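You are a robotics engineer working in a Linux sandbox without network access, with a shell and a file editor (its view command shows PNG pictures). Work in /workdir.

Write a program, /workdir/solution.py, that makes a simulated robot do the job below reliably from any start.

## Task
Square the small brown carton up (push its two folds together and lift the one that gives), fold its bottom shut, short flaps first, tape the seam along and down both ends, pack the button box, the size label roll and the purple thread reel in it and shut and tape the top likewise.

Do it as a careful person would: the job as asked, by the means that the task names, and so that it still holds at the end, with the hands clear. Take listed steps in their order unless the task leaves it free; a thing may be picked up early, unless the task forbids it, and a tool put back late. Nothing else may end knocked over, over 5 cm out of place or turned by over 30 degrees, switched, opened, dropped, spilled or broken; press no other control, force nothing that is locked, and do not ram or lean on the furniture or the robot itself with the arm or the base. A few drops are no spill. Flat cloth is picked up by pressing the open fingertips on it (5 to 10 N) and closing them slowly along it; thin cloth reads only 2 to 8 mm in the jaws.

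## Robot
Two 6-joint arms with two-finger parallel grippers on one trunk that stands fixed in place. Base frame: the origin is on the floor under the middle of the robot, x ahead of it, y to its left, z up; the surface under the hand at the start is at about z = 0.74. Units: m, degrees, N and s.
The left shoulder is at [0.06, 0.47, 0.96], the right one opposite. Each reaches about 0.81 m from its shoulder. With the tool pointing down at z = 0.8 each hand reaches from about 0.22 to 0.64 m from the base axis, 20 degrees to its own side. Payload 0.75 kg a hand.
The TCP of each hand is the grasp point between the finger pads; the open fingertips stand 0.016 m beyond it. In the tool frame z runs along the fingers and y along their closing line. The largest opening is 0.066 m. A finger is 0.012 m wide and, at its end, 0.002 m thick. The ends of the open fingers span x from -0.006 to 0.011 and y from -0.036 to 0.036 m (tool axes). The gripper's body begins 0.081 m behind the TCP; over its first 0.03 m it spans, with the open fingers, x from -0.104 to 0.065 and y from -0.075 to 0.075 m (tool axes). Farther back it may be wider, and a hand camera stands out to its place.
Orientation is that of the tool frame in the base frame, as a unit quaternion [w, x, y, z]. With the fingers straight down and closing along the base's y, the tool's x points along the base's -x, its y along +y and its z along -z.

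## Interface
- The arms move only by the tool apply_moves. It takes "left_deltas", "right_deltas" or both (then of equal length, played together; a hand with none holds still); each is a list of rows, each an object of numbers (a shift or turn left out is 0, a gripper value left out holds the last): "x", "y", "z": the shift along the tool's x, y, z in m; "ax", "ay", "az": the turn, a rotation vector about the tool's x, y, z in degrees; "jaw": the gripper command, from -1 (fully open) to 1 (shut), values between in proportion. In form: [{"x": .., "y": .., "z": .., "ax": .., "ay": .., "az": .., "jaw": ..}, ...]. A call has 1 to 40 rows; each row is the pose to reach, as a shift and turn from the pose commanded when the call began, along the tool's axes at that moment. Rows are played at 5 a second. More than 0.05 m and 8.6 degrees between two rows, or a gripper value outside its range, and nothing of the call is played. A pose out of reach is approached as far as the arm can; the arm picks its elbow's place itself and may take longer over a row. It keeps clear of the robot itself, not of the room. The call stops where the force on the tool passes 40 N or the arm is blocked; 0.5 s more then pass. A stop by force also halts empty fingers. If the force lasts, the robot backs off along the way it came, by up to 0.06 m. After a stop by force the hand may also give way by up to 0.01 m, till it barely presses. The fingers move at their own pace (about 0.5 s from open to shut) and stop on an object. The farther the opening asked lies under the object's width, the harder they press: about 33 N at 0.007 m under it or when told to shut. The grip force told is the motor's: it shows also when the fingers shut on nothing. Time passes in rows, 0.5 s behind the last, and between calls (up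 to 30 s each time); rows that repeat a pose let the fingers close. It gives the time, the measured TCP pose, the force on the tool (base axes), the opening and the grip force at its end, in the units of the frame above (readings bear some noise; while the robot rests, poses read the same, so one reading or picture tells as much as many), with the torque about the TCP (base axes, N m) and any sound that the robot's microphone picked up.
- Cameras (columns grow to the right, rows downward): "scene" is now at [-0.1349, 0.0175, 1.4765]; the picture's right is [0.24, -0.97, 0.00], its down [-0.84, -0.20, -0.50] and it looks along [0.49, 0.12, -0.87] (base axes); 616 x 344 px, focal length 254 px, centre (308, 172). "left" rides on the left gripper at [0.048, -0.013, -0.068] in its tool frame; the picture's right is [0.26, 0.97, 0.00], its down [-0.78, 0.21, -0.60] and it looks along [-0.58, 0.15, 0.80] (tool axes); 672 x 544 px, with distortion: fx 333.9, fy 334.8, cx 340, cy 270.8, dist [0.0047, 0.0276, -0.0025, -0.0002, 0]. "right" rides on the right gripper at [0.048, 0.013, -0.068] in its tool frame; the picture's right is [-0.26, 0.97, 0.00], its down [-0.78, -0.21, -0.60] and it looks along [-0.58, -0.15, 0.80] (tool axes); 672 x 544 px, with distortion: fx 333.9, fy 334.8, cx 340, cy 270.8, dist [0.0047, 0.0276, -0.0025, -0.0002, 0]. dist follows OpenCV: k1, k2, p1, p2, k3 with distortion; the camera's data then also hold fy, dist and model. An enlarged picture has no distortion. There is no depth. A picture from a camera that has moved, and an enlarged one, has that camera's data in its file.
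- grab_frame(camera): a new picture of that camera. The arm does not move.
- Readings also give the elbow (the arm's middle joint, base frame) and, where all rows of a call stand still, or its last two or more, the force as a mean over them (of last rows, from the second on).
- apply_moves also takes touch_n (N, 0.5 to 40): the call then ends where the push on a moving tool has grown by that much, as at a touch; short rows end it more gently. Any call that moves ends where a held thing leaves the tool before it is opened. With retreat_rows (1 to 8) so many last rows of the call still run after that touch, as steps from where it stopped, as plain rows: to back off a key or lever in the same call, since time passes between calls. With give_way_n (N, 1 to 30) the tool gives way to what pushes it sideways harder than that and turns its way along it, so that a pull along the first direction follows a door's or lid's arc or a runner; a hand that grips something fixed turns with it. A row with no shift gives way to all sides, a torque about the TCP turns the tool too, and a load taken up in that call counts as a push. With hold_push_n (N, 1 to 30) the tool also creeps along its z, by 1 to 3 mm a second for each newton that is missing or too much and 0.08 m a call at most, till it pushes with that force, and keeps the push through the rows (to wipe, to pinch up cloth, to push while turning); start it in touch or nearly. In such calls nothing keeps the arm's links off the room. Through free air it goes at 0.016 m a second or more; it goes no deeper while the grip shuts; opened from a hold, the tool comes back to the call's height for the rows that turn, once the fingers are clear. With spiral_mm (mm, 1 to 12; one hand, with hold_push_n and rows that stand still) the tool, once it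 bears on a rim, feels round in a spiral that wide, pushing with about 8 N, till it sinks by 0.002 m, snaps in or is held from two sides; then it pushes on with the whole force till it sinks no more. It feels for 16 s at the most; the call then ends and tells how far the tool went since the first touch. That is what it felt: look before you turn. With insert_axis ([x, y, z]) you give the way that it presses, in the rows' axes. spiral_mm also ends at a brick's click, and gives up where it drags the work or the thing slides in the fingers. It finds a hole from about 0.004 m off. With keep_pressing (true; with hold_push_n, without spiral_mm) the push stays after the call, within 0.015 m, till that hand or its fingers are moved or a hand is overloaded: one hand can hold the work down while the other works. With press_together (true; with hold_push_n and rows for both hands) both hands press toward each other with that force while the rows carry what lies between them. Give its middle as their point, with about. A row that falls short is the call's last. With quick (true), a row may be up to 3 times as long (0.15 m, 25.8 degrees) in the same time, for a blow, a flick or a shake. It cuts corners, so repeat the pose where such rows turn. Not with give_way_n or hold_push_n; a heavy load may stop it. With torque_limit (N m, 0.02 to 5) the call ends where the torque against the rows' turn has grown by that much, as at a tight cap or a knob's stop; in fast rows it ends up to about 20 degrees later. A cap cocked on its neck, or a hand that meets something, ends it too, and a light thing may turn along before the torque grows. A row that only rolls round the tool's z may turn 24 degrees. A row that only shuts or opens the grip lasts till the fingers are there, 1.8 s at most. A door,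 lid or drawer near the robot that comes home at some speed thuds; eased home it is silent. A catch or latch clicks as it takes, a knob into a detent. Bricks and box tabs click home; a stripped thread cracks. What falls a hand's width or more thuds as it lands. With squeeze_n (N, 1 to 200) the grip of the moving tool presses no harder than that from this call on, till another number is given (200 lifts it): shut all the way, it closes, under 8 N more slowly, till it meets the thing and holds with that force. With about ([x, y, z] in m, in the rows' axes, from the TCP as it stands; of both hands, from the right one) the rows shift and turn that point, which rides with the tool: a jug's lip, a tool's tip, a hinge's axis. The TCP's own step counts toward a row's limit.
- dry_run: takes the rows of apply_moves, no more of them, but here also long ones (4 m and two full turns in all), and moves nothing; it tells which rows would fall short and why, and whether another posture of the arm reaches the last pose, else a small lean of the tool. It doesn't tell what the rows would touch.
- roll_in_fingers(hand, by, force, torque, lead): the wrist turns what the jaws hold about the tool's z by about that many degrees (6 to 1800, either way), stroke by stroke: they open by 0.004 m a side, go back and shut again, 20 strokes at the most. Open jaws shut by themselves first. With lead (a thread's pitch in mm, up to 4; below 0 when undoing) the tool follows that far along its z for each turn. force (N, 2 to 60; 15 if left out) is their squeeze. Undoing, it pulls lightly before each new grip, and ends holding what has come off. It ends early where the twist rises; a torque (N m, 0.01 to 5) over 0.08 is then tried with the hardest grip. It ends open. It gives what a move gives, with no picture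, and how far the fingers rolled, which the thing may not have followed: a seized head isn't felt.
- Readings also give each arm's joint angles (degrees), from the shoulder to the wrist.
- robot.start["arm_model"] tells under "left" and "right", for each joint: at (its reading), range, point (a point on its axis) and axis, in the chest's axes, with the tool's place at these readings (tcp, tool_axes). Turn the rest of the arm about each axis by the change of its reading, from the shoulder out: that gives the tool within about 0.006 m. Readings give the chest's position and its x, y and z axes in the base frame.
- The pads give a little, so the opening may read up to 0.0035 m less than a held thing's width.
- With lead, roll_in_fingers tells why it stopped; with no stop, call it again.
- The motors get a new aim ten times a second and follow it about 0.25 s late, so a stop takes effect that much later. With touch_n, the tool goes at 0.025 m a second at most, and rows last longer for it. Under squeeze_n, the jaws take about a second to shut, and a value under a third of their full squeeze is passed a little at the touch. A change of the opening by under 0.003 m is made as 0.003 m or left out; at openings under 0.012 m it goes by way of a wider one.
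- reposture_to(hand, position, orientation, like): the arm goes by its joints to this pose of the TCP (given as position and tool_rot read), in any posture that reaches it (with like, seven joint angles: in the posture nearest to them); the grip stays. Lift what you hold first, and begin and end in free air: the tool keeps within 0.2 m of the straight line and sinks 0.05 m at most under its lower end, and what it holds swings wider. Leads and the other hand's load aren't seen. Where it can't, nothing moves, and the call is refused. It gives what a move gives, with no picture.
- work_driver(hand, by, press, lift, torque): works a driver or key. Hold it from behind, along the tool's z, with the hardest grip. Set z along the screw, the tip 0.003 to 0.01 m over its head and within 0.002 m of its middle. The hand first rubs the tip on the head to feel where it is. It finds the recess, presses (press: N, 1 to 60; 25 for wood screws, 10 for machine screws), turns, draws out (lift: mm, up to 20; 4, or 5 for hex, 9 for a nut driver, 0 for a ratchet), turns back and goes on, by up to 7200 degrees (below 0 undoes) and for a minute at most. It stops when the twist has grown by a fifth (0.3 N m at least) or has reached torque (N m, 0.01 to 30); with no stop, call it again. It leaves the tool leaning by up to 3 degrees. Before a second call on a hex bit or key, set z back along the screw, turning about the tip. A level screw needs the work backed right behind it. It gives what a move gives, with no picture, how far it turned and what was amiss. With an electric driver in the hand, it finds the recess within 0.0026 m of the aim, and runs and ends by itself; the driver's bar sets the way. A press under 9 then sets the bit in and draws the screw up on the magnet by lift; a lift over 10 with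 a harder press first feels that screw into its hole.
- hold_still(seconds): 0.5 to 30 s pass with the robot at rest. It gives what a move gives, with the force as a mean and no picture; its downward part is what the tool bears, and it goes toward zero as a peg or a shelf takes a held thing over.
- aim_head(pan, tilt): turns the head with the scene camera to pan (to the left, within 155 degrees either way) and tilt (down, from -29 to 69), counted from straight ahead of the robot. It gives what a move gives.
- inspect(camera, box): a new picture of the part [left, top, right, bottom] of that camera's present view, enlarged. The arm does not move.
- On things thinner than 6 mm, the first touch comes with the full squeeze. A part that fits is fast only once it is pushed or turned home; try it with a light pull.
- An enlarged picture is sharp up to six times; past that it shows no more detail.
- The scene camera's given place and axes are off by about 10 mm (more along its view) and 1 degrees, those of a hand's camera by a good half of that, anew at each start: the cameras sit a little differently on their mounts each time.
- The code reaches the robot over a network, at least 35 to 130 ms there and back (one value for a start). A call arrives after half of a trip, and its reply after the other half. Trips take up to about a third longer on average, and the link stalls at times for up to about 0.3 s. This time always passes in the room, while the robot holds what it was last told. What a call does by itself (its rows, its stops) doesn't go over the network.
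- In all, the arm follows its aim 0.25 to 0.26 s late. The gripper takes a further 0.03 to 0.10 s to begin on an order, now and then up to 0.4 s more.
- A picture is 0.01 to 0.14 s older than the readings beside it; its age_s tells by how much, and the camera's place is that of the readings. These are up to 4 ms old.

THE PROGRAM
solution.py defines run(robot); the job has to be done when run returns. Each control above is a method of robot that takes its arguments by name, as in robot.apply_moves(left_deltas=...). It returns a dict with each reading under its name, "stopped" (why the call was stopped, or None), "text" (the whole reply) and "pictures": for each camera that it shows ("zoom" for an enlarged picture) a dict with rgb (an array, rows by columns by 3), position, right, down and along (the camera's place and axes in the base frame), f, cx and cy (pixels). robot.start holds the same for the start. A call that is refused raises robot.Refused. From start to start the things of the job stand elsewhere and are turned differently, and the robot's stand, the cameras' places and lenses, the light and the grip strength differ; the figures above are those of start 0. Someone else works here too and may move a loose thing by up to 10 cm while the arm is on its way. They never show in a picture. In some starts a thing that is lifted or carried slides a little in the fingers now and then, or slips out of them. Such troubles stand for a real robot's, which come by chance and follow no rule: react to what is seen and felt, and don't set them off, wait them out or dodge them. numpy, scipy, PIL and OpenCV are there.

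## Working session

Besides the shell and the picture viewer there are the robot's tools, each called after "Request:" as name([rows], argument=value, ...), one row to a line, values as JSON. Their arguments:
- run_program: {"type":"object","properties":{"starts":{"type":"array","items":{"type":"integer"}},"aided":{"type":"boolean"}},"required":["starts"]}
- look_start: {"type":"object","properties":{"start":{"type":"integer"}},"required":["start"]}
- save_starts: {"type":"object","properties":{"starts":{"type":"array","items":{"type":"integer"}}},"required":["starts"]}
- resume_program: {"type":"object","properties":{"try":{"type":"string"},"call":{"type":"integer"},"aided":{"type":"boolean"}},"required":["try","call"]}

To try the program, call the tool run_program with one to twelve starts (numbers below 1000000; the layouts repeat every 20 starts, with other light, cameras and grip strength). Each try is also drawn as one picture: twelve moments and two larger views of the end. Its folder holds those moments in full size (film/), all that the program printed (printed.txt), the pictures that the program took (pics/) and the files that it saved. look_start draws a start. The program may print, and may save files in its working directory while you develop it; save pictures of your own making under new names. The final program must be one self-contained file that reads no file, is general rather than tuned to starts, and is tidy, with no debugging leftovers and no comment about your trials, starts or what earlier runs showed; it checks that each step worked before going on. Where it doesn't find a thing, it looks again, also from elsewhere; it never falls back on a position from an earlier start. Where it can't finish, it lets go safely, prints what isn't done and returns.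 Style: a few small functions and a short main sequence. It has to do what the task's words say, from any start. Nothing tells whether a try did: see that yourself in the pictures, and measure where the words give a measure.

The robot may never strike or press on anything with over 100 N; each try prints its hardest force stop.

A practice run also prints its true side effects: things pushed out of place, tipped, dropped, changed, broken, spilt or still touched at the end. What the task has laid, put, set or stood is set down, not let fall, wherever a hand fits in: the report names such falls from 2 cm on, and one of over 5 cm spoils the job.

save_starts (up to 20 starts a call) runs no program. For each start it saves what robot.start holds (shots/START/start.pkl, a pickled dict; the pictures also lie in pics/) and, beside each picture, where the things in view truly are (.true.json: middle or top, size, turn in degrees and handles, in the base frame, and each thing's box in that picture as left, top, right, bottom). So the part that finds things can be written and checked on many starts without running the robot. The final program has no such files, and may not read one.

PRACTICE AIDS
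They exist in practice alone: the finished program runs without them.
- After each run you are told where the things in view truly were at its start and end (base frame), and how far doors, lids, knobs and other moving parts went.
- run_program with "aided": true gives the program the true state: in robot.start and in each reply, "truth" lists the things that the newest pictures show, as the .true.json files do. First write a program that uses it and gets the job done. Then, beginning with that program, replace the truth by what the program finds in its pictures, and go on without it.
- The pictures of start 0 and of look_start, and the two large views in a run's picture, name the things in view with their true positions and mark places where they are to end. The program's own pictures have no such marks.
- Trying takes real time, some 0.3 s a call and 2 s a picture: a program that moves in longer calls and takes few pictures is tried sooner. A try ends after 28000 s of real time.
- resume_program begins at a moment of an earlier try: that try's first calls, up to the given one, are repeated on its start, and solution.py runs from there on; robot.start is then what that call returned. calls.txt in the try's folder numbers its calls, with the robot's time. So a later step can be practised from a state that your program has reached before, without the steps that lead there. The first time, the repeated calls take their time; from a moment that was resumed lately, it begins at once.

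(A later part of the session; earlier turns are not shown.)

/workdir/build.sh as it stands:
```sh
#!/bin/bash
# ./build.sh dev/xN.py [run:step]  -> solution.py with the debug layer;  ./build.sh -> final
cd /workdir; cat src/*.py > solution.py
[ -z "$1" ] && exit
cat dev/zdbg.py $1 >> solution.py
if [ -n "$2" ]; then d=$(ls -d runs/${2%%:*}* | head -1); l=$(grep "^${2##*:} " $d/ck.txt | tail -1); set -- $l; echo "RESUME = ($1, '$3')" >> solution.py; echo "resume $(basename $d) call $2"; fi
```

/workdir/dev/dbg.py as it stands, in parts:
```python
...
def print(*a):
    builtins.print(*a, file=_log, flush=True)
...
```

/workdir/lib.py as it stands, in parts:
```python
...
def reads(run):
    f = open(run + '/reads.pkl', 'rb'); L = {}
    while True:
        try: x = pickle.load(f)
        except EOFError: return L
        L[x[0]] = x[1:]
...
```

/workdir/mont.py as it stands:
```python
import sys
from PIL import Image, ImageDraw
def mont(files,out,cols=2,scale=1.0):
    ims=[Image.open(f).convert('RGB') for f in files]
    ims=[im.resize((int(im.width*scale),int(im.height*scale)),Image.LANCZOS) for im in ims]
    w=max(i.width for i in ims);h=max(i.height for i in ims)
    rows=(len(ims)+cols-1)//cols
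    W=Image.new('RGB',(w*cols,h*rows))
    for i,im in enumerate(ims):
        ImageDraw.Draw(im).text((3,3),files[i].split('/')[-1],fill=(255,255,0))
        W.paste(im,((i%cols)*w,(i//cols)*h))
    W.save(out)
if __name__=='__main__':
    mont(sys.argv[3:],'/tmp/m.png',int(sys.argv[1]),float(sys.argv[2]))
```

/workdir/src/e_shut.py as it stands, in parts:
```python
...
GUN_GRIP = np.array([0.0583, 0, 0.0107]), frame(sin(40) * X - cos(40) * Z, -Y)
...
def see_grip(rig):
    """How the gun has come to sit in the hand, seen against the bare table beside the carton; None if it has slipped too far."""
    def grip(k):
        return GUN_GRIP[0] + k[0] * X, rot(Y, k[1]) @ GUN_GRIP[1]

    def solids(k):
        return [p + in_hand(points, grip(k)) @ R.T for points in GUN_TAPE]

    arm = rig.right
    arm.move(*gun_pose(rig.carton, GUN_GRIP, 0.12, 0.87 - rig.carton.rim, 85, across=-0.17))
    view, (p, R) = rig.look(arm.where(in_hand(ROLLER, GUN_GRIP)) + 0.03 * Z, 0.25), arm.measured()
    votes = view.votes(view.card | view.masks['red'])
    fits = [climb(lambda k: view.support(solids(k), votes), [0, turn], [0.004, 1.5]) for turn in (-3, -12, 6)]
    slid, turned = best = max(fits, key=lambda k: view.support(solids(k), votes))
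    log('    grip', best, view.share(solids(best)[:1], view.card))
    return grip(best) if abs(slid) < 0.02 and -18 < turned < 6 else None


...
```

```bash
cd /workdir && cat src/f_goods.py; cat dev/zdbg.py; cat dev/x2.py; cat dev/x8.py
```

```text
# ---------------------------------------------------------------- handling the goods

CARRY_HEIGHT = 0.975


def grasp(thing, yaw, pitch):
    """The hand's pose on a thing's top; a long thing is taken nearer to its far end."""
    length, width, height = thing.size
    return thing.point(up=height - 0.016) + 0.4 * (length - width) * heading(yaw), aim(yaw, pitch)


def grasp_yaws(thing):
    return thing.yaw + np.arange(0, 360, 20 if thing.round else 180)


def ease(rig, arm, thing, yaw, pitch):
    """The least room, in mm or degrees, that a grasp leaves to the arm's limits and to the things around."""
    p, R = grasp(thing, yaw, pitch)
    hand, others = p + HAND_HULL @ R.T, [other for other in rig.goods if other.name != thing.name]
    if isinstance(rig.carton, Box):
        others.append(Thing('', (LENGTH + 0.01, WIDTH + 0.01, HEIGHT + FLAP), [], None, rig.carton.middle, rig.carton.yaw))
    leaflet = (rig.back + 0.55 * (hand[:, 2] - TABLE) - hand[:, 0])[hand[:, 2] > 0.83].min()
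    return min(arm.margin([(p, R)]) + 3, 1000 * min(leaflet, arm.deck_room(p, R), *(other.gap(hand) for other in others)))


def packing_grasp(rig, thing, yaws):
    """The right hand's best grasp that is steep enough to stand the thing in the carton: (ease, yaw, pitch)."""
    return max((min(12, ease(rig, rig.right, thing, yaw, pitch)) - abs(pitch - 80) / 4, yaw, pitch)
               for yaw in yaws for pitch in (88, 80, 72, 64))


def holds(arm, thing):
    return abs(arm.reading('width') - thing.size[1]) < 0.008


def pick_up(rig, arm, thing, yaw, pitch):
    """Grips a thing, unless it has moved meanwhile, and lifts it; tells whether it came along."""
    (p, R), seen = grasp(thing, yaw, pitch), thing.middle
    rig.travel({arm: (at_height(p, CARRY_HEIGHT), R, OPEN)})
    arm.move(p + 0.06 * Z, R)
    rig.settle(arm)
    find_thing(rig.look(seen, 0.25), thing)
    if norm(thing.middle - seen) < 0.012 and arm.move(p, step=0.008):
        arm.grip(SHUT, slowly=True)
    arm.follow([(p + 0.05 * Z, R), (at_height(p, CARRY_HEIGHT),)], step=0.015)
    return holds(arm, thing)


def set_down(rig, arm, thing, above, pose):
    """Lowers the held thing from a pose above its place and lets go; tells whether it was held till then."""
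    p, R = pose
    rig.travel({arm: (at_height(above, CARRY_HEIGHT), R)})
    arm.move(above, R)
    rig.settle(arm)
    arm.follow([(p + 0.06 * Z,), (p,)], step=0.006)
    held = holds(arm, thing)
    arm.grip(thing.size[1] + 0.01, slowly=True)
    arm.follow([(p + 0.06 * Z, R), (above,)], step=0.01)
    return held


def free_places(rig, thing, keep_clear):
    """The thing at each place of bare table that is clear of some points."""
    view = rig.look(np.array([0.42, 0.06, TABLE]), 0.38)
    bare = view.table | (view.outline(placed([1.1 * solid for solid, _, _ in thing.parts], *thing.middle[:2], thing.yaw)) > 0)
    foot = np.vstack([cylinder(0.6 * thing.size[0], (0,)), cylinder(0.02, (0,), -0.035)])
    places = [replace(thing, middle=middle, yaw=60) for middle in cuboid(np.arange(0.29, 0.6, 0.015), np.arange(-0.05, 0.22, 0.015), (TABLE,))]
    return [place for place in places if place.gap(keep_clear) > 0.012 and bare[view.outline([place.middle + foot]) > 0].mean() > 0.97]


def ways_aside(rig, thing, keep_clear):
    """The ways to move a thing to a free place, each with its merit: it is easy, and the right hand can take it from there."""
    places = [(packing_grasp(rig, place, [place.yaw])[0], place) for place in free_places(rig, thing, keep_clear)]
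    for arm, pitch in product((rig.left, rig.right), (80, 70, 60, 50)):
        first, yaw = max((ease(rig, arm, thing, yaw, pitch), yaw) for yaw in grasp_yaws(thing))
        for later, place in sorted(places, key=lambda pair: -pair[0])[:8]:
            second, last_yaw = max((ease(rig, arm, place, yaw, pitch), yaw) for yaw in grasp_yaws(place))
            yield min(first, second, later + 3, 10) + later / 4 + pitch / 10, arm, thing, yaw, pitch, place, last_yaw


def set_aside(rig, things, keep_clear):
    """Moves the handiest of some things to a free place, if there is one."""
    ways = [way for thing in things for way in ways_aside(rig, thing, keep_clear)]
    if ways:
        _, arm, thing, yaw, pitch, place, last_yaw = max(ways, key=lambda way: way[0])
        if pick_up(rig, arm, thing, yaw, pitch):
            p, R = grasp(place, last_yaw, pitch)
            set_down(rig, arm, thing, p + 0.08 * Z, (p - 0.002 * Z, R))
            thing.middle, thing.yaw = place.middle, place.yaw
        rig.park(arm)
        locate(rig, thing)


def make_room(rig):
    """Moves the goods off the places that the carton and the left hand are going to need."""
    flat, spot = flat_place(rig, see_flat(rig)), work_spot(rig)
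    p, R = pin(flat, 0.007)
    needed = np.vstack([p + HAND_HULL @ R.T, *(cylinder(radius, (TABLE,), *spot[:2]) for radius in (0.05, 0.09, 0.122)),
                        *(flat.point(along, across) for along, across in product((0.025, 0.055), np.linspace(-EDGE, EDGE, 13)))])
    for _ in range(5):
        set_aside(rig, [thing for thing in rig.goods if thing.gap(needed) < 0.004], needed)
    rig.spot = work_spot(rig)


def packing_poses(box, thing, yaw, pitch):
    """The hand's poses that stand the held thing in its slot, leaning so that the hand fits between the flaps."""
    (along, across), (p, R) = thing.slot, grasp(thing, yaw, pitch)
    length, width, height = thing.size
    body = cylinder(width / 2, (0, height)) if thing.round else cuboid((-length / 2, length / 2), (-width / 2, width / 2), (0, height))
    body = (placed([body], *thing.middle[:2], thing.yaw)[0] - p) @ R
    for slack in (0, 8, -8):
        R = rot(box.axes[1], -np.degrees(6.2 * along)) @ aim(box.yaw + np.copysign(90, across) + slack, 79)
        yield at_height(box.point(along, across) - R @ body.mean(0), TABLE + 2 * BOARD + 0.001 - (body @ R[2]).min()), R


def put_in(rig, thing, yaw, pitch):
    """Stands the held thing on the carton's floor."""
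    def best_pose(box):
        return max(packing_poses(box, thing, yaw, pitch), key=lambda pose: min(5, arm.margin([pose])))

    arm = rig.right
    rig.travel({arm: (at_height(rig.carton.middle, CARRY_HEIGHT), best_pose(rig.carton)[1])})
    box = see_box(rig)
    p, R = best_pose(box)
    above = p + (HEIGHT + FLAP + 0.015) * Z - np.copysign(0.014, thing.slot[1]) * box.axes[1]
    return holds(arm, thing) and set_down(rig, arm, thing, above, (p, R))


def pack(rig):
    """Puts the goods in with the right hand, the handiest first; what it cannot get at is first brought nearer."""
    least_ease = 2
    for _ in range(12):
        for thing in rig.goods:
            locate(rig, thing)
        (room, yaw, pitch), thing = max(((packing_grasp(rig, t, grasp_yaws(t)), t) for t in rig.goods), key=lambda pair: pair[0])
        if room < least_ease:
            set_aside(rig, rig.goods, cylinder(0.1, (TABLE,), *rig.carton.middle[:2]))
            least_ease -= 3
            continue
        if pick_up(rig, rig.right, thing, yaw, pitch) and put_in(rig, thing, yaw, pitch):
            rig.goods.remove(thing)
            least_ease = 2
        rig.park(rig.right)
        if not rig.goods:
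            return
    raise Failed(' and '.join(thing.name for thing in rig.goods) + ' could not be put in')

# ================= debug layer
import builtins, pickle, base64, zlib, os, traceback, time
np.set_printoptions(suppress=True, linewidth=200, precision=3)
_log = open('log.txt', 'w'); _rd = open('reads.pkl', 'wb'); _T = {}; G = [None]
def log(*a): builtins.print(*a, file=_log, flush=True)
def mm(v): return '(' + ' '.join('%d' % round(1000 * x) for x in v) + ')'
_call = Rig.call
def _logged(self, name, **kw):
    try: r = _call(self, name, **kw)
    except self.robot.Refused as e:
        log('  REFUSED', name, str(e)[:200]); raise
    self.n = getattr(self, 'n', 0) + 1
    new = {t['name'].replace('small brown carton', 'c').strip(): t for t in (r.get('truth') or [])}; _T.update(new)
    pickle.dump((self.n, dict({k: v for k, v in r.items() if k not in ('pictures', 'arm_model')}, sent=(self.left.sent, self.right.sent)), dict(_T), name, self.camera_error, self.colour_gain, self.left.offsets.copy(), self.right.offsets.copy()), _rd); _rd.flush()
    if r.get('heard'): log('  #%d heard' % self.n, r['heard'])
    if r.get('stopped') and 'touch_n' not in kw: log('  #%d STOP' % self.n, str(r['stopped'])[:120])
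    if 'out of reach' in r.get('text', ''): log('  #%d SHORT' % self.n, [l for l in r['text'].split('\n') if 'out of reach' in l][0][:200])
    return r
Rig.call = _logged
def show(tag, *arms):
    rig = G[0]; s = '#%d %s' % (rig.n, tag)
    for a in arms:
        s += ' |%s %s e%s F%s w%.1f' % (a.name[0].upper(), mm(a.where()), mm(a.where() - a.p), mm(np.array(a.reading('ft_force')) / 1000), 1000 * a.reading('width'))
    log(s)
def tr():
    c = _T.get('c')
    if not c: return
    s = 'true %s yaw %s tilt %s z %s;' % (mm(c['centre']), c['yaw'], c['tilt'], c['foot_top_z'])
    s += ' '.join('%s=%s' % (''.join(w[0] if w not in ('back', 'bottom') else w[:2] for w in k.split()[1:]), v['now']) for k, v in sorted(_T.items()) if 'now' in v and k.startswith('c ') and abs(v['now']) > 0.5)
    log('    ', s)
def true_box():
    c = np.array(_T['c']['centre']); b = np.array(_T['c back wall']['centre'])
    return (c + b) / 2, _T['c']['yaw'], _T['c left wall']['now']
def snap(point=None, half=0.28):
    rig = G[0]; c = rig.carton
    rig.look(point if point is not None else (c.point(0.16, 0, 0.04) if isinstance(c, Flat) else c.point(0)), half); tr()
def checkpoint(rig, k):
    d = {key: v for key, v in vars(rig).items() if key not in ('robot', 'last', 'left', 'right')}
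    d['scene'] = dict(rig.scene, rgb=np.zeros((344, 616, 3), np.uint8))
    def plain(v):
        if isinstance(v, list): return [plain(x) for x in v]
        return ('@', type(v).__name__, {a: plain(b) for a, b in vars(v).items()}) if hasattr(v, '__dataclass_fields__') else v
    arms = [{key: v for key, v in vars(a).items() if key != 'rig'} for a in (rig.left, rig.right)]
    blob = base64.b64encode(zlib.compress(pickle.dumps(({key: plain(v) for key, v in d.items()}, arms, dict(_T))))).decode()
    with open('ck.txt', 'a') as f: f.write('%s %d %s\n' % (k, rig.n, blob))
def begin(robot):
    robot.start.setdefault('pictures', {}).setdefault('scene', None)
    rig = G[0] = Rig(robot); rig.n = 0
    if 'RESUME' not in globals(): return rig, 0
    d, arms, T = pickle.loads(zlib.decompress(base64.b64decode(RESUME[1]))); _T.update(T)
    def rich(v):
        if isinstance(v, list): return [rich(x) for x in v]
        if isinstance(v, tuple) and len(v) == 3 and isinstance(v[0], str) and v[0] == '@':
            o = object.__new__(globals()[v[1]]); vars(o).update({a: rich(b) for a, b in v[2].items()}); return o
        return v
    vars(rig).update({k: rich(v) for k, v in d.items()})
    for a, s in zip((rig.left, rig.right), arms): vars(a).update(s)
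    return rig, RESUME[0]
def run_steps(robot, steps):
    rig, first = begin(robot)
    try:
        for k, step in enumerate(steps):
            if k < first: continue
            checkpoint(rig, k); log('== %d %s #%d t=%.0f' % (k, step.__name__, rig.n, rig.last['clock']))
            step(rig); tr()
        checkpoint(rig, len(steps)); log('== end #%d t=%.0f' % (rig.n, rig.last['clock']))
    except Exception:
        log(traceback.format_exc()[-900:]); tr()
    rig.wait(0.5)
def watch(name, after):
    f = globals()[name]
    def g(*a, **k):
        r = f(*a, **k); after(r, *a, **k); return r
    g.__name__ = name; globals()[name] = g
def _flat(r, *a, **k):
    if 'c' in _T: log('    flat', mm(r.point(0.095)[:2]), 'yaw %.1f' % r.yaw, 'err', mm((r.point(0.095) - _T['c']['centre'])[:2]), '%.1f' % (r.yaw - _T['c']['yaw']))
watch('see_flat', _flat)
watch('fit_calibration', lambda r, rig, *a: log('    cal', r.count(rig.left), r.count(rig.right), mm(rig.camera_error[:3]), np.degrees(rig.camera_error[3:]).round(1), 'L', rig.left.offsets.round(1), 'R', rig.right.offsets.round(1)) if a[1] < 0.02 else 0)
_N = {'the thread reel': 'purple thread reel', 'the label roll': 'size label roll', 'the button box': 'button box', 'the tape gun': 'red tape gun'}
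def _thing(r, rig, th):
    t = _T.get(_N[th.name])
    log('    %s %s %.0f' % (th.name, mm(th.middle[:2]), th.yaw), 'err ' + mm((th.middle - (t['handles'][0] if 'handles' in t else t['centre']))[:2]) if t else '')
watch('locate', _thing)
import sys
_tf = open('trace.txt', 'w')
def truth_line():
    c = _T.get('c')
    if not c: return ''
    s = '%s y%.0f t%.0f z%s ' % (mm(c['centre']), c['yaw'], c['tilt'], mm(c['foot_top_z']))
    return s + ' '.join('%s=%.0f' % (''.join(w[0] if w not in ('back', 'bottom') else w[:2] for w in k.split()[1:]), v['now']) for k, v in sorted(_T.items()) if 'now' in v and k.startswith('c ') and abs(v['now']) > 2 and 'back wall' not in k and 'right wall' not in k)
_call2 = Rig.call
def _traced(self, name, **kw):
    r = _call2(self, name, **kw)
    f = sys._getframe(1); names = []
    while f and f.f_code.co_name != 'run_steps':
        if f.f_code.co_name not in ('g', '<lambda>', '<genexpr>', '<listcomp>', 'move', 'follow', 'shift'): names.append('%s%d' % (f.f_code.co_name[:9], f.f_lineno) if len(names) else f.f_code.co_name[:9] + str(f.f_lineno))
        f = f.f_back
    s = '#%d t%.0f %s' % (self.n, self.last['clock'], '<'.join(names[:2]))
    for a in (self.left, self.right):
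        if a.name + '_deltas' in kw: s += ' |%s %s e%s F%s w%.0f' % (a.name[0].upper(), mm(a.where()), mm(a.where() - a.p), mm(np.array(a.reading('ft_force')) / 1000), 1000 * a.reading('width'))
    g = [t for t in (r.get('truth') or []) if t['name'] == 'red tape gun']
    if g and len(self.right.hull) > len(HAND_HULL) and 'right_deltas' in kw and 'c back wall' in _T and g[0]['centre'][2] > 0.85:
        g = g[0]; m, yaw, _ = true_box(); m[2] = _T['c']['foot_top_z'][1]; grip = getattr(self, 'grip', GUN_GRIP)
        if isinstance(self.carton, Box): m[2] = self.carton.rim
        loc = lambda P: mm((P - m) @ rot(Z, wrap(yaw + 33, 180) - 33)); Gm = self.right.measured()[1] @ grip[1].T
        h = np.array(g['handles'][0]); e = unit(np.array(g['centre']) - h); w = unit(Gm[:, 2] - e * (e @ Gm[:, 2])); A = cos(10.9) * e - sin(10.9) * np.cross(w, e)
        s += ' ROLLER est%s true%s' % (loc(self.right.where(in_hand(ROLLER, grip))), loc(h + 0.2345 * A - 0.031 * np.cross(w, A)))
    t = truth_line()
    if t != getattr(_traced, 'old', ''): s += ' || ' + t; _traced.old = t
    if r.get('heard'): s += ' HEARD ' + str(r['heard'])
    if r.get('stopped'): s += ' STOP ' + ('touch' if 'touch_n' in kw else str(r['stopped'])[:90])
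    builtins.print(s, file=_tf, flush=True)
    return r
Rig.call = _traced
def _box(r, *a, **k):
    if 'c back wall' in _T:
        c, yaw, ang = true_box()
        log('    box #%d' % G[0].n, mm(r.middle[:2]), 'yaw %.1f angle %.1f flaps %s' % (r.yaw, r.angle, np.round(r.long_flaps)), 'err', mm((r.middle - c)[:2]), '%.1f' % wrap(r.yaw - yaw, 180), 'true angle', ang)
watch('see_box', _box)
watch('see_lifted', lambda r, *a: (log('    opened %.0f tilt %.0f' % (r.opening, r.tilt), truth_line()), _flat(r)))
CLOSE = [set_in_place, fold_short_flaps, set_in_place, fold_long_flaps, take_gun, tape_seam, put_gun_back]
TEST = [survey, calibrate, find_everything, make_room, open_and_stand, square_up, *CLOSE, turn_over, set_in_place, pack, *CLOSE]
def run(robot): run_steps(robot, TEST)
def look(rig): snap(half=0.2)
TEST = [None] * 22 + [set_in_place, fold_long_flaps, take_gun, tape_seam, put_gun_back, look]
def run(robot): run_steps(robot, TEST)
```

```bash
cd /workdir && cat lg.sh tr.sh trs.sh zs.sh fk.sh; cat lib.py; ls runs | tail -8; ls runs/074*; df -h /workdir | tail -1; nproc
```

```text
#!/bin/bash
d=$(ls -d /workdir/runs/${1:-}* | tail -1); echo $d; uniq $d/log.txt | cut -c1-${2:-200}; tail -20 $d/printed.txt
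#!/bin/bash
# trace of a run: first last [run] [width]
d=$(ls -d /workdir/runs/${3:-}* | tail -1); awk -v a=$1 -v b=$2 '{n=substr($1,2)+0} n>=a && n<=b' $d/trace.txt | cut -c1-${4:-220}
#!/bin/bash
# short trace: first last [run] [width]
/workdir/tr.sh $1 $2 "$3" 400 | grep -v "park\|look\|travel\|settle" | sed 's/<[a-z_]*[0-9]* / /; s/ t90 z(80[56] 902)//; s/ lbof=[0-9]* lw/ lw/; s/ rbof=[0-9]*//' | cut -c1-${4:-230}
#!/bin/bash
# montage of the zoom pictures of the last run: cols scale first last [pattern]
d=$(ls -d /workdir/runs/* | tail -1); rm -f /tmp/m.png
python3 /workdir/mont.py $1 $2 $(ls $d/pics/*.png | grep -E "${5:-zoom}" | grep -v /000_ | sed -n "${3:-1},${4:-99}p")
#!/bin/bash
cd /workdir; for k in 0,1,2,3,4,5,6,7,8,9 10,11,12,13,14,15,16,17,18,19; do MOVES=1 python3 fake2.py ${1:-dev/x2.py} $k > /tmp/fk$k.txt 2>&1 & done; wait
cat /tmp/fk0,* /tmp/fk10,* | grep "^[0-9]* 0\." | sed 's/pack://g; s/room://g' > /tmp/moves.txt
cat /tmp/fk0,* /tmp/fk10,* | grep -v "^[0-9]* 0\." | sort -n | cut -c1-150
"""offline helpers: loads src/*.py as one module"""
import glob, json, pickle, numpy as np, cv2, types, sys
def source(extra=()):
    return '\n'.join(open(f).read() for f in sorted(glob.glob('/workdir/src/*.py')) + list(extra))
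def module(extra=()):
    m = types.ModuleType('sol'); sys.modules['sol'] = m
    open('/tmp/sol_cat.py', 'w').write(source(extra))
    exec(compile(source(extra), '/tmp/sol_cat.py', 'exec'), m.__dict__); return m
def load(f):
    p = json.load(open(f.replace('.png', '.json'))); p['rgb'] = cv2.imread(f)[:, :, ::-1].copy(); return p
def reads(run):
    f = open(run + '/reads.pkl', 'rb'); L = {}
    while True:
        try: x = pickle.load(f)
        except EOFError: return L
        L[x[0]] = x[1:]
def draw(view, solids, colour=(0, 255, 0), im=None):
    im = np.ascontiguousarray(np.asarray(view.picture['rgb'])[:, :, ::-1]) if im is None else im
    for s in solids: cv2.polylines(im, [cv2.convexHull((16 * view.project(s)).astype(np.int32))], True, colour, 1, cv2.LINE_AA, 4)
    return im
def grid(ims, cols, scale=1.0, out='/tmp/m.png'):
    ims = [cv2.resize(i, None, fx=scale, fy=scale, interpolation=cv2.INTER_AREA) for i in ims]
    h = max(i.shape[0] for i in ims); w = max(i.shape[1] for i in ims)
    W = np.zeros((h * ((len(ims) + cols - 1) // cols), w * cols, 3), np.uint8)
    for k, i in enumerate(ims): W[k // cols * h:k // cols * h + i.shape[0], k % cols * w:k % cols * w + i.shape[1]] = i
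    cv2.imwrite(out, W)
np.set_printoptions(suppress=True, linewidth=200, precision=4)
067_start6
068_start6
069_start6
070_start6
071_start6
072_start6
073_start6
074_start6
calls.txt
ck.txt
film
film.png
log.txt
pics
printed.txt
reads.pkl
solution.py
trace.txt
/dev/vda        252G  2.2G   79G   3% /
2
```

```bash
cd /workdir && python3 - <<'E'
import re
s=open('src/e_shut.py').read()
s=s.replace("-18 < turned < 6","-24 < turned < 6")
open('src/e_shut.py','w').write(s)
s=open('dev/zdbg.py').read()
s=s.replace("grip = getattr(self, 'grip', GUN_GRIP)","grip = getattr(self, 'grip', None) or GUN_GRIP")
open('dev/zdbg.py','w').write(s)
E
./build.sh dev/x8.py 074:24
```

```text
resume 074_start6 call 527
```

Request:
resume_program(try="074_start6", call=527, aided=true)

```text
start 6: the program ran to its end; ended at 1552 s after 63 calls; force stops 0; side effects: none; picture: runs/075_start6/film.png
truly, at the start (base frame, m): small brown carton middle [0.477, -0.115, 0.742], turned -90.0 degrees; button box middle [0.369, 0.05, 0.756], turned -152.0 degrees; small brown carton inside top [0.435, -0.115, 0.808], turned -90.0 degrees; size label roll middle [0.498, 0.131, 0.755], turned 73.0 degrees; purple thread reel middle [0.507, 0.04, 0.769], turned -40.0 degrees; small brown carton left bottom flap middle [0.4, -0.085, 0.748], turned to 0.0 degrees (shut 90.0, open 0.0); small brown carton front bottom flap middle [0.396, -0.115, 0.742], turned to 0.0 degrees (shut 90.0, open 0.0); small brown carton back bottom flap middle [0.396, -0.245, 0.75], turned to 0.0 degrees (shut 90.0, open 0.0); green thumb knob middle [0.449, 0.21, 0.757], turned -90.0 degrees; small brown carton left wall middle [0.477, -0.085, 0.748], turned to 2.0 degrees (shut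 90.0, open 0.0); blue thumb knob middle [0.501, 0.21, 0.757], turned -90.0 degrees; tension spring middle [0.449, 0.26, 0.757], turned -90.0 degrees; small brown carton back wall middle [0.477, -0.245, 0.75], turned to 178.0 degrees (shut 90.0, open 0.0); tension spring middle [0.501, 0.26, 0.757], turned -90.0 degrees; yellow thumb knob middle [0.553, 0.21, 0.757], turned -90.0 degrees; spring peg board middle [0.527, 0.235, 0.747], turned -90.0 degrees
truly, at the end (base frame, m): small brown carton middle [0.388, -0.193, 0.79], turned 145.0 degrees; tension spring middle [0.449, 0.26, 0.757], turned -90.0 degrees; eyelet bar middle [0.462, 0.44, 0.75], turned -88.0 degrees; green thumb knob middle [0.449, 0.21, 0.757], turned -90.0 degrees; tension spring middle [0.501, 0.26, 0.757], turned -90.0 degrees; blue thumb knob middle [0.501, 0.21, 0.757], turned -90.0 degrees; spring peg board middle [0.527, 0.235, 0.747], turned -90.0 degrees; tension spring middle [0.553, 0.26, 0.757], turned -90.0 degrees; red tape gun middle [0.544, -0.457, 0.769], turned 9.0 degrees
truly, parts that move: small brown carton left bottom flap turns from 90 (shut) to 0 (open) degrees: 0 at the start, 0 to 89.6 on the way, 89.6 at the end; small brown carton front bottom flap turns from 90 (shut) to 0 (open) degrees: 0 at the start, 0 to 0 on the way, 0 at the end; small brown carton back bottom flap turns from 90 (shut) to 0 (open) degrees: 0 at the start, 0 to 89.4 on the way, 89.4 at the end; small brown carton left wall turns from 90 (shut) to 0 (open) degrees: 2 at the start, 2 to 87.6 on the way, 87.6 at the end; small brown carton back wall turns from 90 (shut) to 0 (open) degrees: 178 at the start, 92.4 to 178 on the way, 92.4 at the end; small brown carton front top flap turns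 from 90 (shut) to 0 (open) degrees: 0.5 at the start, 0.5 to 90.4 on the way, 89.4 at the end; small brown carton right top flap turns from 90 (shut) to 0 (open) degrees: 87.3 at the start, 87.3 to 90.3 on the way, 90 at the end; small brown carton left top flap turns from 90 (shut) to 0 (open) degrees: 86.2 at the start, 86.1 to 90.2 on the way, 90.1 at the end
```

```bash
cd /workdir; ./lg.sh; ./trs.sh 20 63 075 200; cat runs/075*/printed.txt | tail
```

```text
/workdir/runs/075_start6
== 24 take_gun #527 t=1371
    the tape gun (449 -487) 10 err (3 1)
    grip [  0.009 -13.688] 0.9848866498740554
     true (366 -178 791) yaw 145.0 tilt 91 z [0.743, 0.839];babof=89.4 batf=53.1 baw=92.4 fbof=89.2 ftf=42.3 lbof=89.6 ltf=88.0 lw=87.6 rbof=89.6 rtf=88.4 rw=87.6
== 25 tape_seam #541 t=1413
    box #542 (401 -121) yaw -35.1 angle 91.4 flaps [44. 54.] err (-1 1) -0.1 true angle 87.6
  #554 heard rip, snap, rip
  #555 heard rip, rip, rip, rip
  #556 heard rip
  #559 heard rip
  #566 heard rip, rip
  #568 heard rip
  #570 heard snap
     true (388 -193 790) yaw 145.0 tilt 90 z [0.742, 0.838];babof=89.4 batf=90.4 baw=92.4 fbof=89.2 ftf=89.4 lbof=89.6 ltf=90.1 lw=87.6 rbof=89.6 rtf=90.0 rw=87.6
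== 26 put_gun_back #574 t=1507
     true (388 -193 790) yaw 145.0 tilt 90 z [0.742, 0.838];babof=89.4 batf=90.4 baw=92.4 fbof=89.2 ftf=89.4 lbof=89.6 ltf=90.1 lw=87.6 rbof=89.6 rtf=90.0 rw=87.6
== 27 look #588 t=1551
     true (388 -193 790) yaw 145.0 tilt 90 z [0.742, 0.838];babof=89.4 batf=90.4 baw=92.4 fbof=89.2 ftf=89.4 lbof=89.6 ltf=90.1 lw=87.6 rbof=89.6 rtf=90.0 rw=87.6
== end #589 t=1551
```

View /workdir/runs/075_start6/film.png

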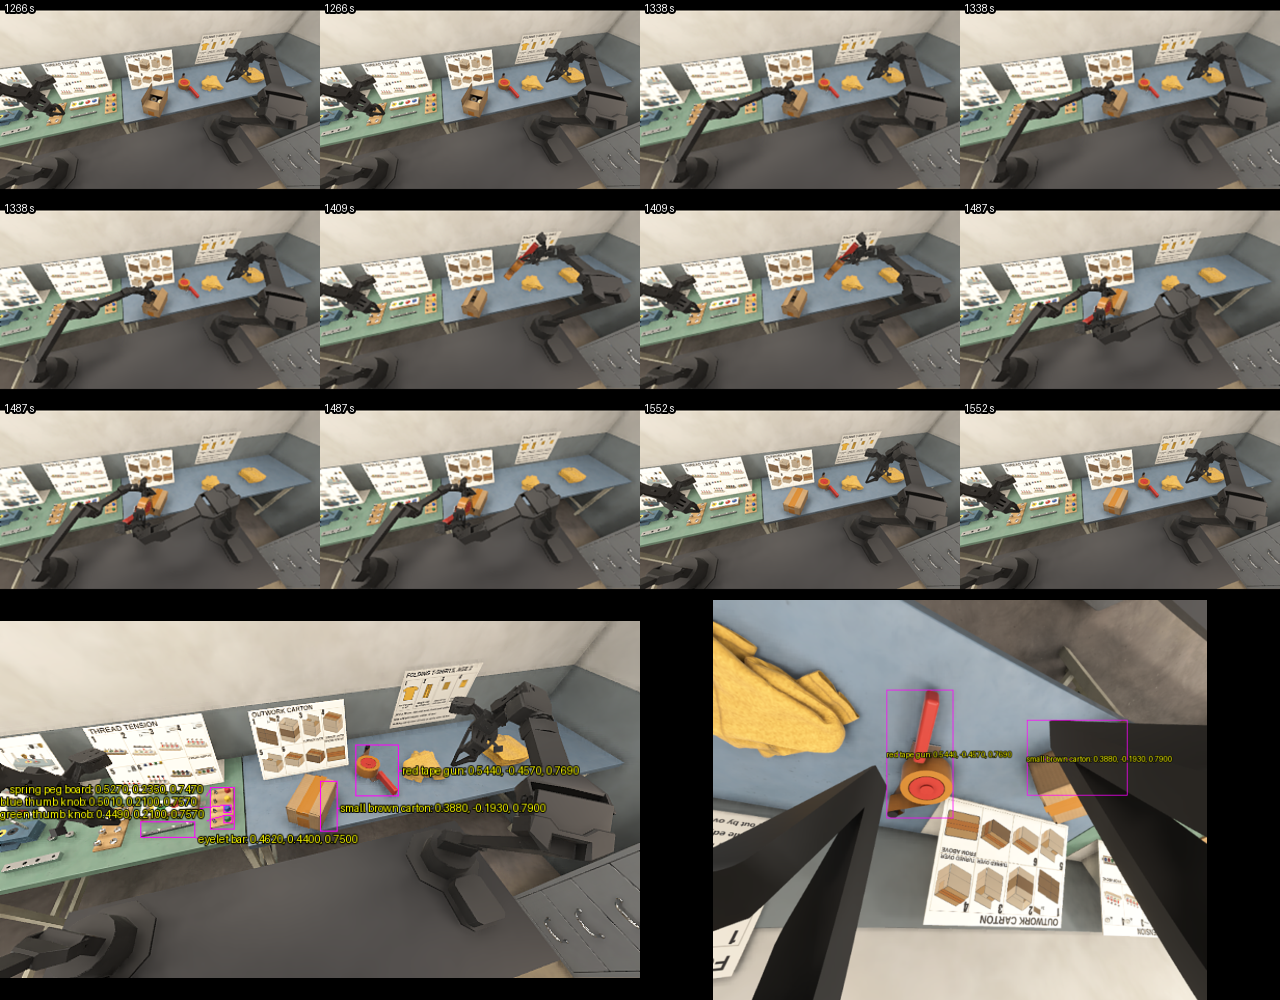

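```bash
cd /workdir && ./trs.sh 542 580 075 190; ls runs/075*/pics | tail -5; ./zs.sh 2 1 1 9
```

```text
#544 t1420 hold_down1179 |L (400 -29 898) e(-3 2 -11) F(-7 9 2) w66
#547 t1423 hold_down1181 |L (362 -91 910) e(1 1 0) F(-6 9 1) w66
#548 t1428 hold_down1182 |L (363 -100 847) e(3 -8 30) F(-3 4 17) w66 || (366 -178 791) y145 t91 z(743 839) babof=89 batf=90 fbof=89 ftf=89 lbof=90 ltf=90 lw=88 rtf=90
#549 t1432 roll1193 |R (562 -215 1035) e(-2 -2 -17) F(-13 -5 -8) w22 ROLLER est(132 -9 34) true(127 -13 33) || (366 -178 791) y145 t90 z(743 839) babof=89 batf=90 fbof=89 ftf=89 lbof=90 ltf=
#550 t1434 roll1193 |R (554 -212 927) e(-5 -3 -15) F(1 0 0) w22 ROLLER est(123 -11 -73) true(116 -14 -73)
#554 t1442 roll1193 |R (543 -186 989) e(18 -10 -5) F(5 -3 -11) w22 ROLLER est(103 4 -13) true(112 1 -18) HEARD rip, snap, rip
#555 t1449 roll1193 |R (479 -142 1017) e(10 3 12) F(11 3 4) w22 ROLLER est(23 8 15) true(16 0 14) || (366 -178 791) y145 t90 z(743 839) babof=89 batf=90 fbof=89 ftf=90 lbof=90 ltf=90 lw=88 r
#556 t1451 roll1193 |R (463 -131 1017) e(13 2 12) F(10 3 5) w22 ROLLER est(4 9 15) true(-3 2 14) HEARD rip
#557 t1453 let_up1186 |L (359 -91 866) e(-2 1 -4) F(0 -1 -6) w66
#558 t1455 let_up1187 |L (416 -16 908) e(4 3 -2) F(-1 1 -6) w66
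#559 t1459 roll1193 |R (407 -92 1027) e(11 4 14) F(7 5 4) w22 ROLLER est(-14 9 17) true(-20 -2 14) HEARD rip
#561 t1463 hold_down1179 |L (481 -88 851) e(-4 0 -14) F(-11 8 4) w0
#564 t1467 hold_down1181 |L (449 -140 865) e(1 1 0) F(-14 14 3) w0
#565 t1470 hold_down1182 |L (447 -142 846) e(-1 0 28) F(9 -9 9) w0 || (366 -178 791) y145 t90 z(742 839) babof=89 batf=90 fbof=89 ftf=90 lbof=90 ltf=90 lw=88 rtf=90
#566 t1475 roll1193 |R (348 -49 1023) e(17 0 11) F(-2 -9 0) w22 ROLLER est(-100 8 14) true(-104 -6 10) || (366 -178 790) y145 t90 z(742 838) babof=89 batf=90 fbof=89 ftf=90 lbof=90 ltf=90 lw
#567 t1481 roll1193 |R (253 14 989) e(6 5 0) F(0 -11 -5) w22 ROLLER est(-116 3 2) true(-114 -9 -5)
#568 t1487 roll1193 |R (235 28 957) e(-11 18 18) F(-6 3 9) w22 ROLLER est(-118 16 -3) true(-112 -3 -7) || (380 -188 790) y145 t90 z(742 838) babof=89 batf=90 fbof=89 ftf=89 lbof=90 ltf=90 lw
#569 t1490 roll1193 |R (230 35 931) e(-16 25 30) F(-7 7 14) w24 ROLLER est(-132 25 -25) true(-112 -1 -9) || (388 -193 790) y145 t90 z(742 838) babof=89 batf=90 fbof=89 ftf=89 lbof=90 ltf=90 
#570 t1496 roll1193 |R (261 11 1062) e(7 6 -3) F(-1 2 -10) w23 ROLLER est(-175 3 59) true(-194 -9 48) HEARD snap
#571 t1499 let_up1186 |L (448 -140 861) e(0 2 -9) F(1 -1 -7) w0
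#572 t1500 let_up1187 |L (505 -66 903) e(5 2 -6) F(2 -1 -6) w0
#575 t1511 put_gun_b1165 |R (428 -454 1128) e(7 7 3) F(-6 3 -9) w22 ROLLER est(223 -237 122) true(215 -242 117)
608_zoom.png
609_zoom.json
609_zoom.png
657_zoom.json
657_zoom.png
```

```bash
cd /workdir && python3 -c "
import cv2
a=cv2.imread('runs/075_start6/pics/657_zoom.png'); cv2.imwrite('/tmp/m.png', cv2.resize(a,None,fx=1.6,fy=1.6,interpolation=cv2.INTER_CUBIC))"; ls runs/075*/film; ls runs/075*/pics | wc -l
```

```text
00_1266s.png
01_1266s.png
02_1338s.png
03_1338s.png
04_1338s.png
05_1409s.png
06_1409s.png
07_1487s.png
08_1487s.png
09_1487s.png
10_1552s.png
11_1552s.png
10
```

View /tmp/m.png

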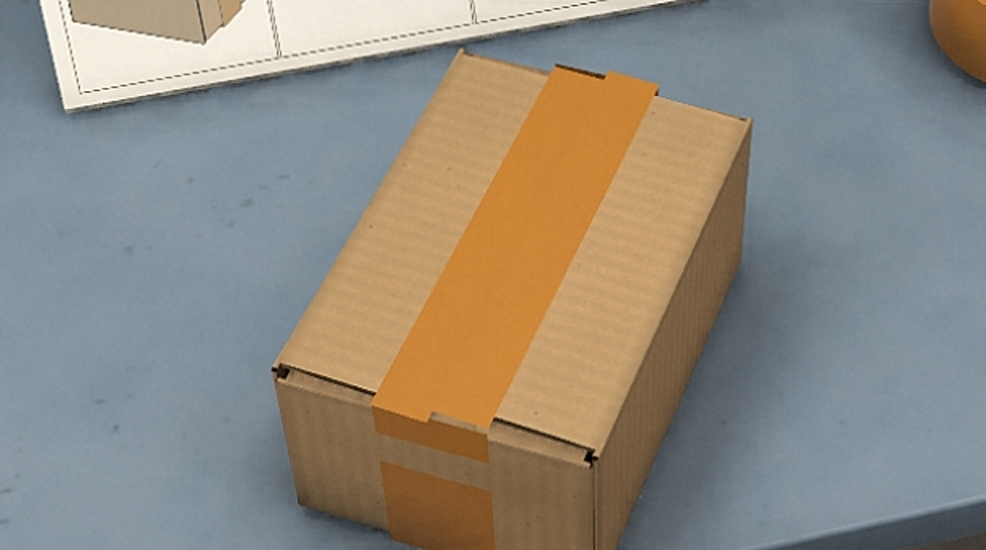

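```bash
cd /workdir && grep -n "ROLLER" runs/071*/trace.txt | sed 's/<[a-z_]*[0-9]* / /' | cut -c1-170 | tail -22; grep -n "def tape_near_end" -A8 runs/071*/solution.py; grep "grip" runs/071*/log.txt; python3 - <<'E'
import lib, numpy as np
R=lib.reads('runs/075_start6')
for n in range(566,571):
    r=R[n][0]
    g=[t for t in r['truth'] if t['name']=='red tape gun']
    print(n,g[0] if g else None, r['right_joint angles'], r['right_ft_torque'])
E
```

```text
25:#254 t667 settle307 |R (575 -206 1001) e(5 2 -3) F(-15 -5 -8) w22 ROLLER est(128 1 -62) true(124 -2 -60)
26:#255 t668 settle307 |R (575 -206 1002) e(5 2 -2) F(-15 -5 -8) w22 ROLLER est(128 0 -60) true(123 -2 -58)
27:#256 t673 roll1172 |R (552 -188 1053) e(17 -11 -3) F(-9 -8 -11) w22 ROLLER est(103 3 -11) true(112 -1 -13) HEARD rip, rip
28:#257 t680 roll1172 |R (485 -148 1078) e(9 3 11) F(11 5 4) w22 ROLLER est(22 5 14) true(14 -2 16) || (371 -186 854) y-32 t90 z(806 902) babof=90 fbof=89 lbof=90 lw=88 r
29:#258 t682 roll1172 |R (467 -137 1078) e(10 1 11) F(11 4 6) w22 ROLLER est(2 5 14) true(-5 -4 15) HEARD rip
33:#262 t690 roll1172 |R (410 -100 1088) e(9 4 13) F(7 7 4) w22 ROLLER est(-16 7 16) true(-22 -4 16) HEARD rip
43:#272 t708 roll1172 |R (339 -60 1082) e(5 3 8) F(3 2 -1) w22 ROLLER est(-113 1 12) true(-120 -8 10) HEARD rip, rip
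44:#273 t714 roll1172 |R (251 -5 1052) e(5 4 1) F(0 -11 -7) w22 ROLLER est(-116 0 3) true(-118 -14 -2)
45:#274 t717 roll1172 |R (219 15 1033) e(6 4 2) F(1 -9 -4) w22 ROLLER est(-119 2 9) true(-119 -13 4)
47:#276 t721 roll1172 |R (234 3 1007) e(-11 12 2) F(-4 14 -3) w23 ROLLER est(-101 4 -18) true(-111 -10 -34) || (371 -187 854) y-32 t90 z(806 902) babof=90 fbof=89 lbof=90
49:#278 t724 roll1172 |R (234 3 965) e(-11 11 4) F(-6 3 2) w23 ROLLER est(-102 7 -61) true(-112 -8 -77) || (372 -188 854) y-31 t90 z(806 902) babof=90 fbof=89 lbof=90 lw=
51:#280 t726 roll1172 |R (249 -4 980) e(0 7 1) F(-2 2 -9) w23 ROLLER est(-105 6 -61) true(-118 -10 -75) || (372 -189 854) y-31 t90 z(806 902) babof=90 fbof=89 lbof=90 lw=
52:#281 t728 roll1172 |R (258 -10 991) e(-5 9 3) F(-3 12 -4) w23 ROLLER est(-110 6 -59) true(-124 -8 -72)
53:#282 t729 roll1172 |R (268 -16 1001) e(-8 11 5) F(-3 13 -3) w23 ROLLER est(-116 7 -58) true(-133 -5 -68)
54:#283 t731 roll1172 |R (278 -22 1009) e(-12 14 7) F(-5 10 -1) w23 ROLLER est(-121 8 -56) true(-137 -3 -64)
55:#284 t732 roll1172 |R (291 -29 1018) e(-14 16 11) F(-5 9 0) w23 ROLLER est(-125 10 -51) true(-143 -2 -58)
56:#285 t734 roll1172 |R (303 -36 1024) e(-17 18 15) F(-7 6 0) w23 ROLLER est(-129 11 -48) true(-151 -2 -51)
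58:#287 t736 roll1172 |R (288 -28 1013) e(4 4 4) F(-3 -10 -5) w23 ROLLER est(-142 3 -57) true(-160 -2 -62)
63:#292 t749 roll1172 |R (267 -12 1128) e(5 6 1) F(-2 -12 -10) w23 ROLLER est(-143 4 62) true(-162 -3 54) || (373 -189 854) y-31 t90 z(806 902) babof=90 fbof=89 lbof=90 l
64:#293 t753 put_gun_b1144 |R (426 -465 1129) e(5 4 4) F(-6 3 -8) w23 ROLLER est(224 -255 62) true(207 -256 59)
65:#294 t759 travel319 |R (521 -439 1053) e(-2 0 -14) F(0 -2 -1) w22 ROLLER est(198 -52 97) true(171 -56 102)
66:#295 t766 travel319 |R (516 -472 863) e(-7 0 -12) F(1 1 0) w22 ROLLER est(381 -112 -15) true(386 -105 -3)
1200:def tape_near_end(rig):
1201-    """Rolls down the near wall, then tips the gun till its blade parts the tape."""
1202-    heard = roll(rig, (-0.12, 0.008, 70), (-0.12, 0.008, 35))
1203-    snap()
1204-    heard += roll(rig, (-0.122, -0.014, 35), (-0.083, -0.018, 35))
1205-    snap()
1206-    heard += roll(rig, (-0.083, -0.062, 35))
1207-    snap()
1208-    for pitch in range(44, 76, 6):
    grip [  0.009 -15.094] 0.9857957853067878
566 {'name': 'red tape gun', 'centre': [0.35, -0.076, 0.995], 'size': [0.307, 0.125, 0.058], 'yaw': -80.0, 'tilt': 84, 'foot_top_z': [0.833, 1.156], 'handles': [[0.334, -0.052, 1.085]]} [58.3, 6.1, 0.0, 93.5, -8.7, 46.3, 7.3] [-0.08, -0.26, 0.16]
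567 {'name': 'red tape gun', 'centre': [0.268, -0.023, 0.974], 'size': [0.307, 0.125, 0.058], 'yaw': -43.0, 'tilt': 85, 'foot_top_z': [0.815, 1.133], 'handles': [[0.213, 0.026, 1.034]]} [85.7, 21.2, 0.0, 86.0, -52.2, 67.8, 37.6] [0.3, 0.44, 0.17]
568 {'name': 'red tape gun', 'centre': [0.254, -0.011, 0.952], 'size': [0.307, 0.125, 0.058], 'yaw': -40.0, 'tilt': 86, 'foot_top_z': [0.814, 1.09], 'handles': [[0.186, 0.044, 0.989]]} [91.4, 29.2, 0.0, 87.7, -67.1, 72.8, 44.3] [-0.17, -0.14, -0.01]
569 {'name': 'red tape gun', 'centre': [0.248, -0.004, 0.933], 'size': [0.307, 0.125, 0.058], 'yaw': -40.0, 'tilt': 83, 'foot_top_z': [0.812, 1.055], 'handles': [[0.176, 0.054, 0.955]]} [92.3, 32.5, 0.0, 89.0, -70.8, 71.1, 48.1] [-0.71, -1.13, 0.15]
570 {'name': 'red tape gun', 'centre': [0.267, -0.021, 1.037], 'size': [0.307, 0.125, 0.058], 'yaw': -53.0, 'tilt': 84, 'foot_top_z': [0.869, 1.205], 'handles': [[0.233, 0.014, 1.118]]} [80.3, 14.2, 0.0, 77.5, -35.5, 68.8, 25.6] [0.32, 0.04, -0.06]
```

```bash
cd /workdir && ls runs/071*/pics/ | grep png | tr '\n' ' '; grep -n "snap\|look" runs/071*/trace.txt | cut -c1-60 | head -30
```

```text
275_zoom.png 277_zoom.png 291_zoom.png 292_zoom.png 307_zoom.png 319_zoom.png 324_zoom.png 326_zoom.png 328_zoom.png 335_zoom.png 357_zoom.png 358_zoom.png 374_zoom.png 2:#231 t603 look350<locate737
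15:#244 t645 look350<see_grip1111
16:#245 t645 look350<see_box767
30:#259 t682 look350<snap1292
42:#271 t703 look350<snap1292
46:#275 t717 look350<snap1292
48:#277 t721 look350<snap1292
50:#279 t724 look350<snap1292
57:#286 t734 look350<snap1292
63:#292 t749 roll1172<tape_seam1223 |R (267 -12 1128) e(5 6 
78:#307 t792 look350<snap1292
79:#308 t792 look350<see_box767
94:#323 t839 look350<snap1292
```

```bash
cd /workdir && python3 mont.py 2 1.0 runs/071*/pics/{324,326,328,335,357}_zoom.png
```

```text
(no output)
```

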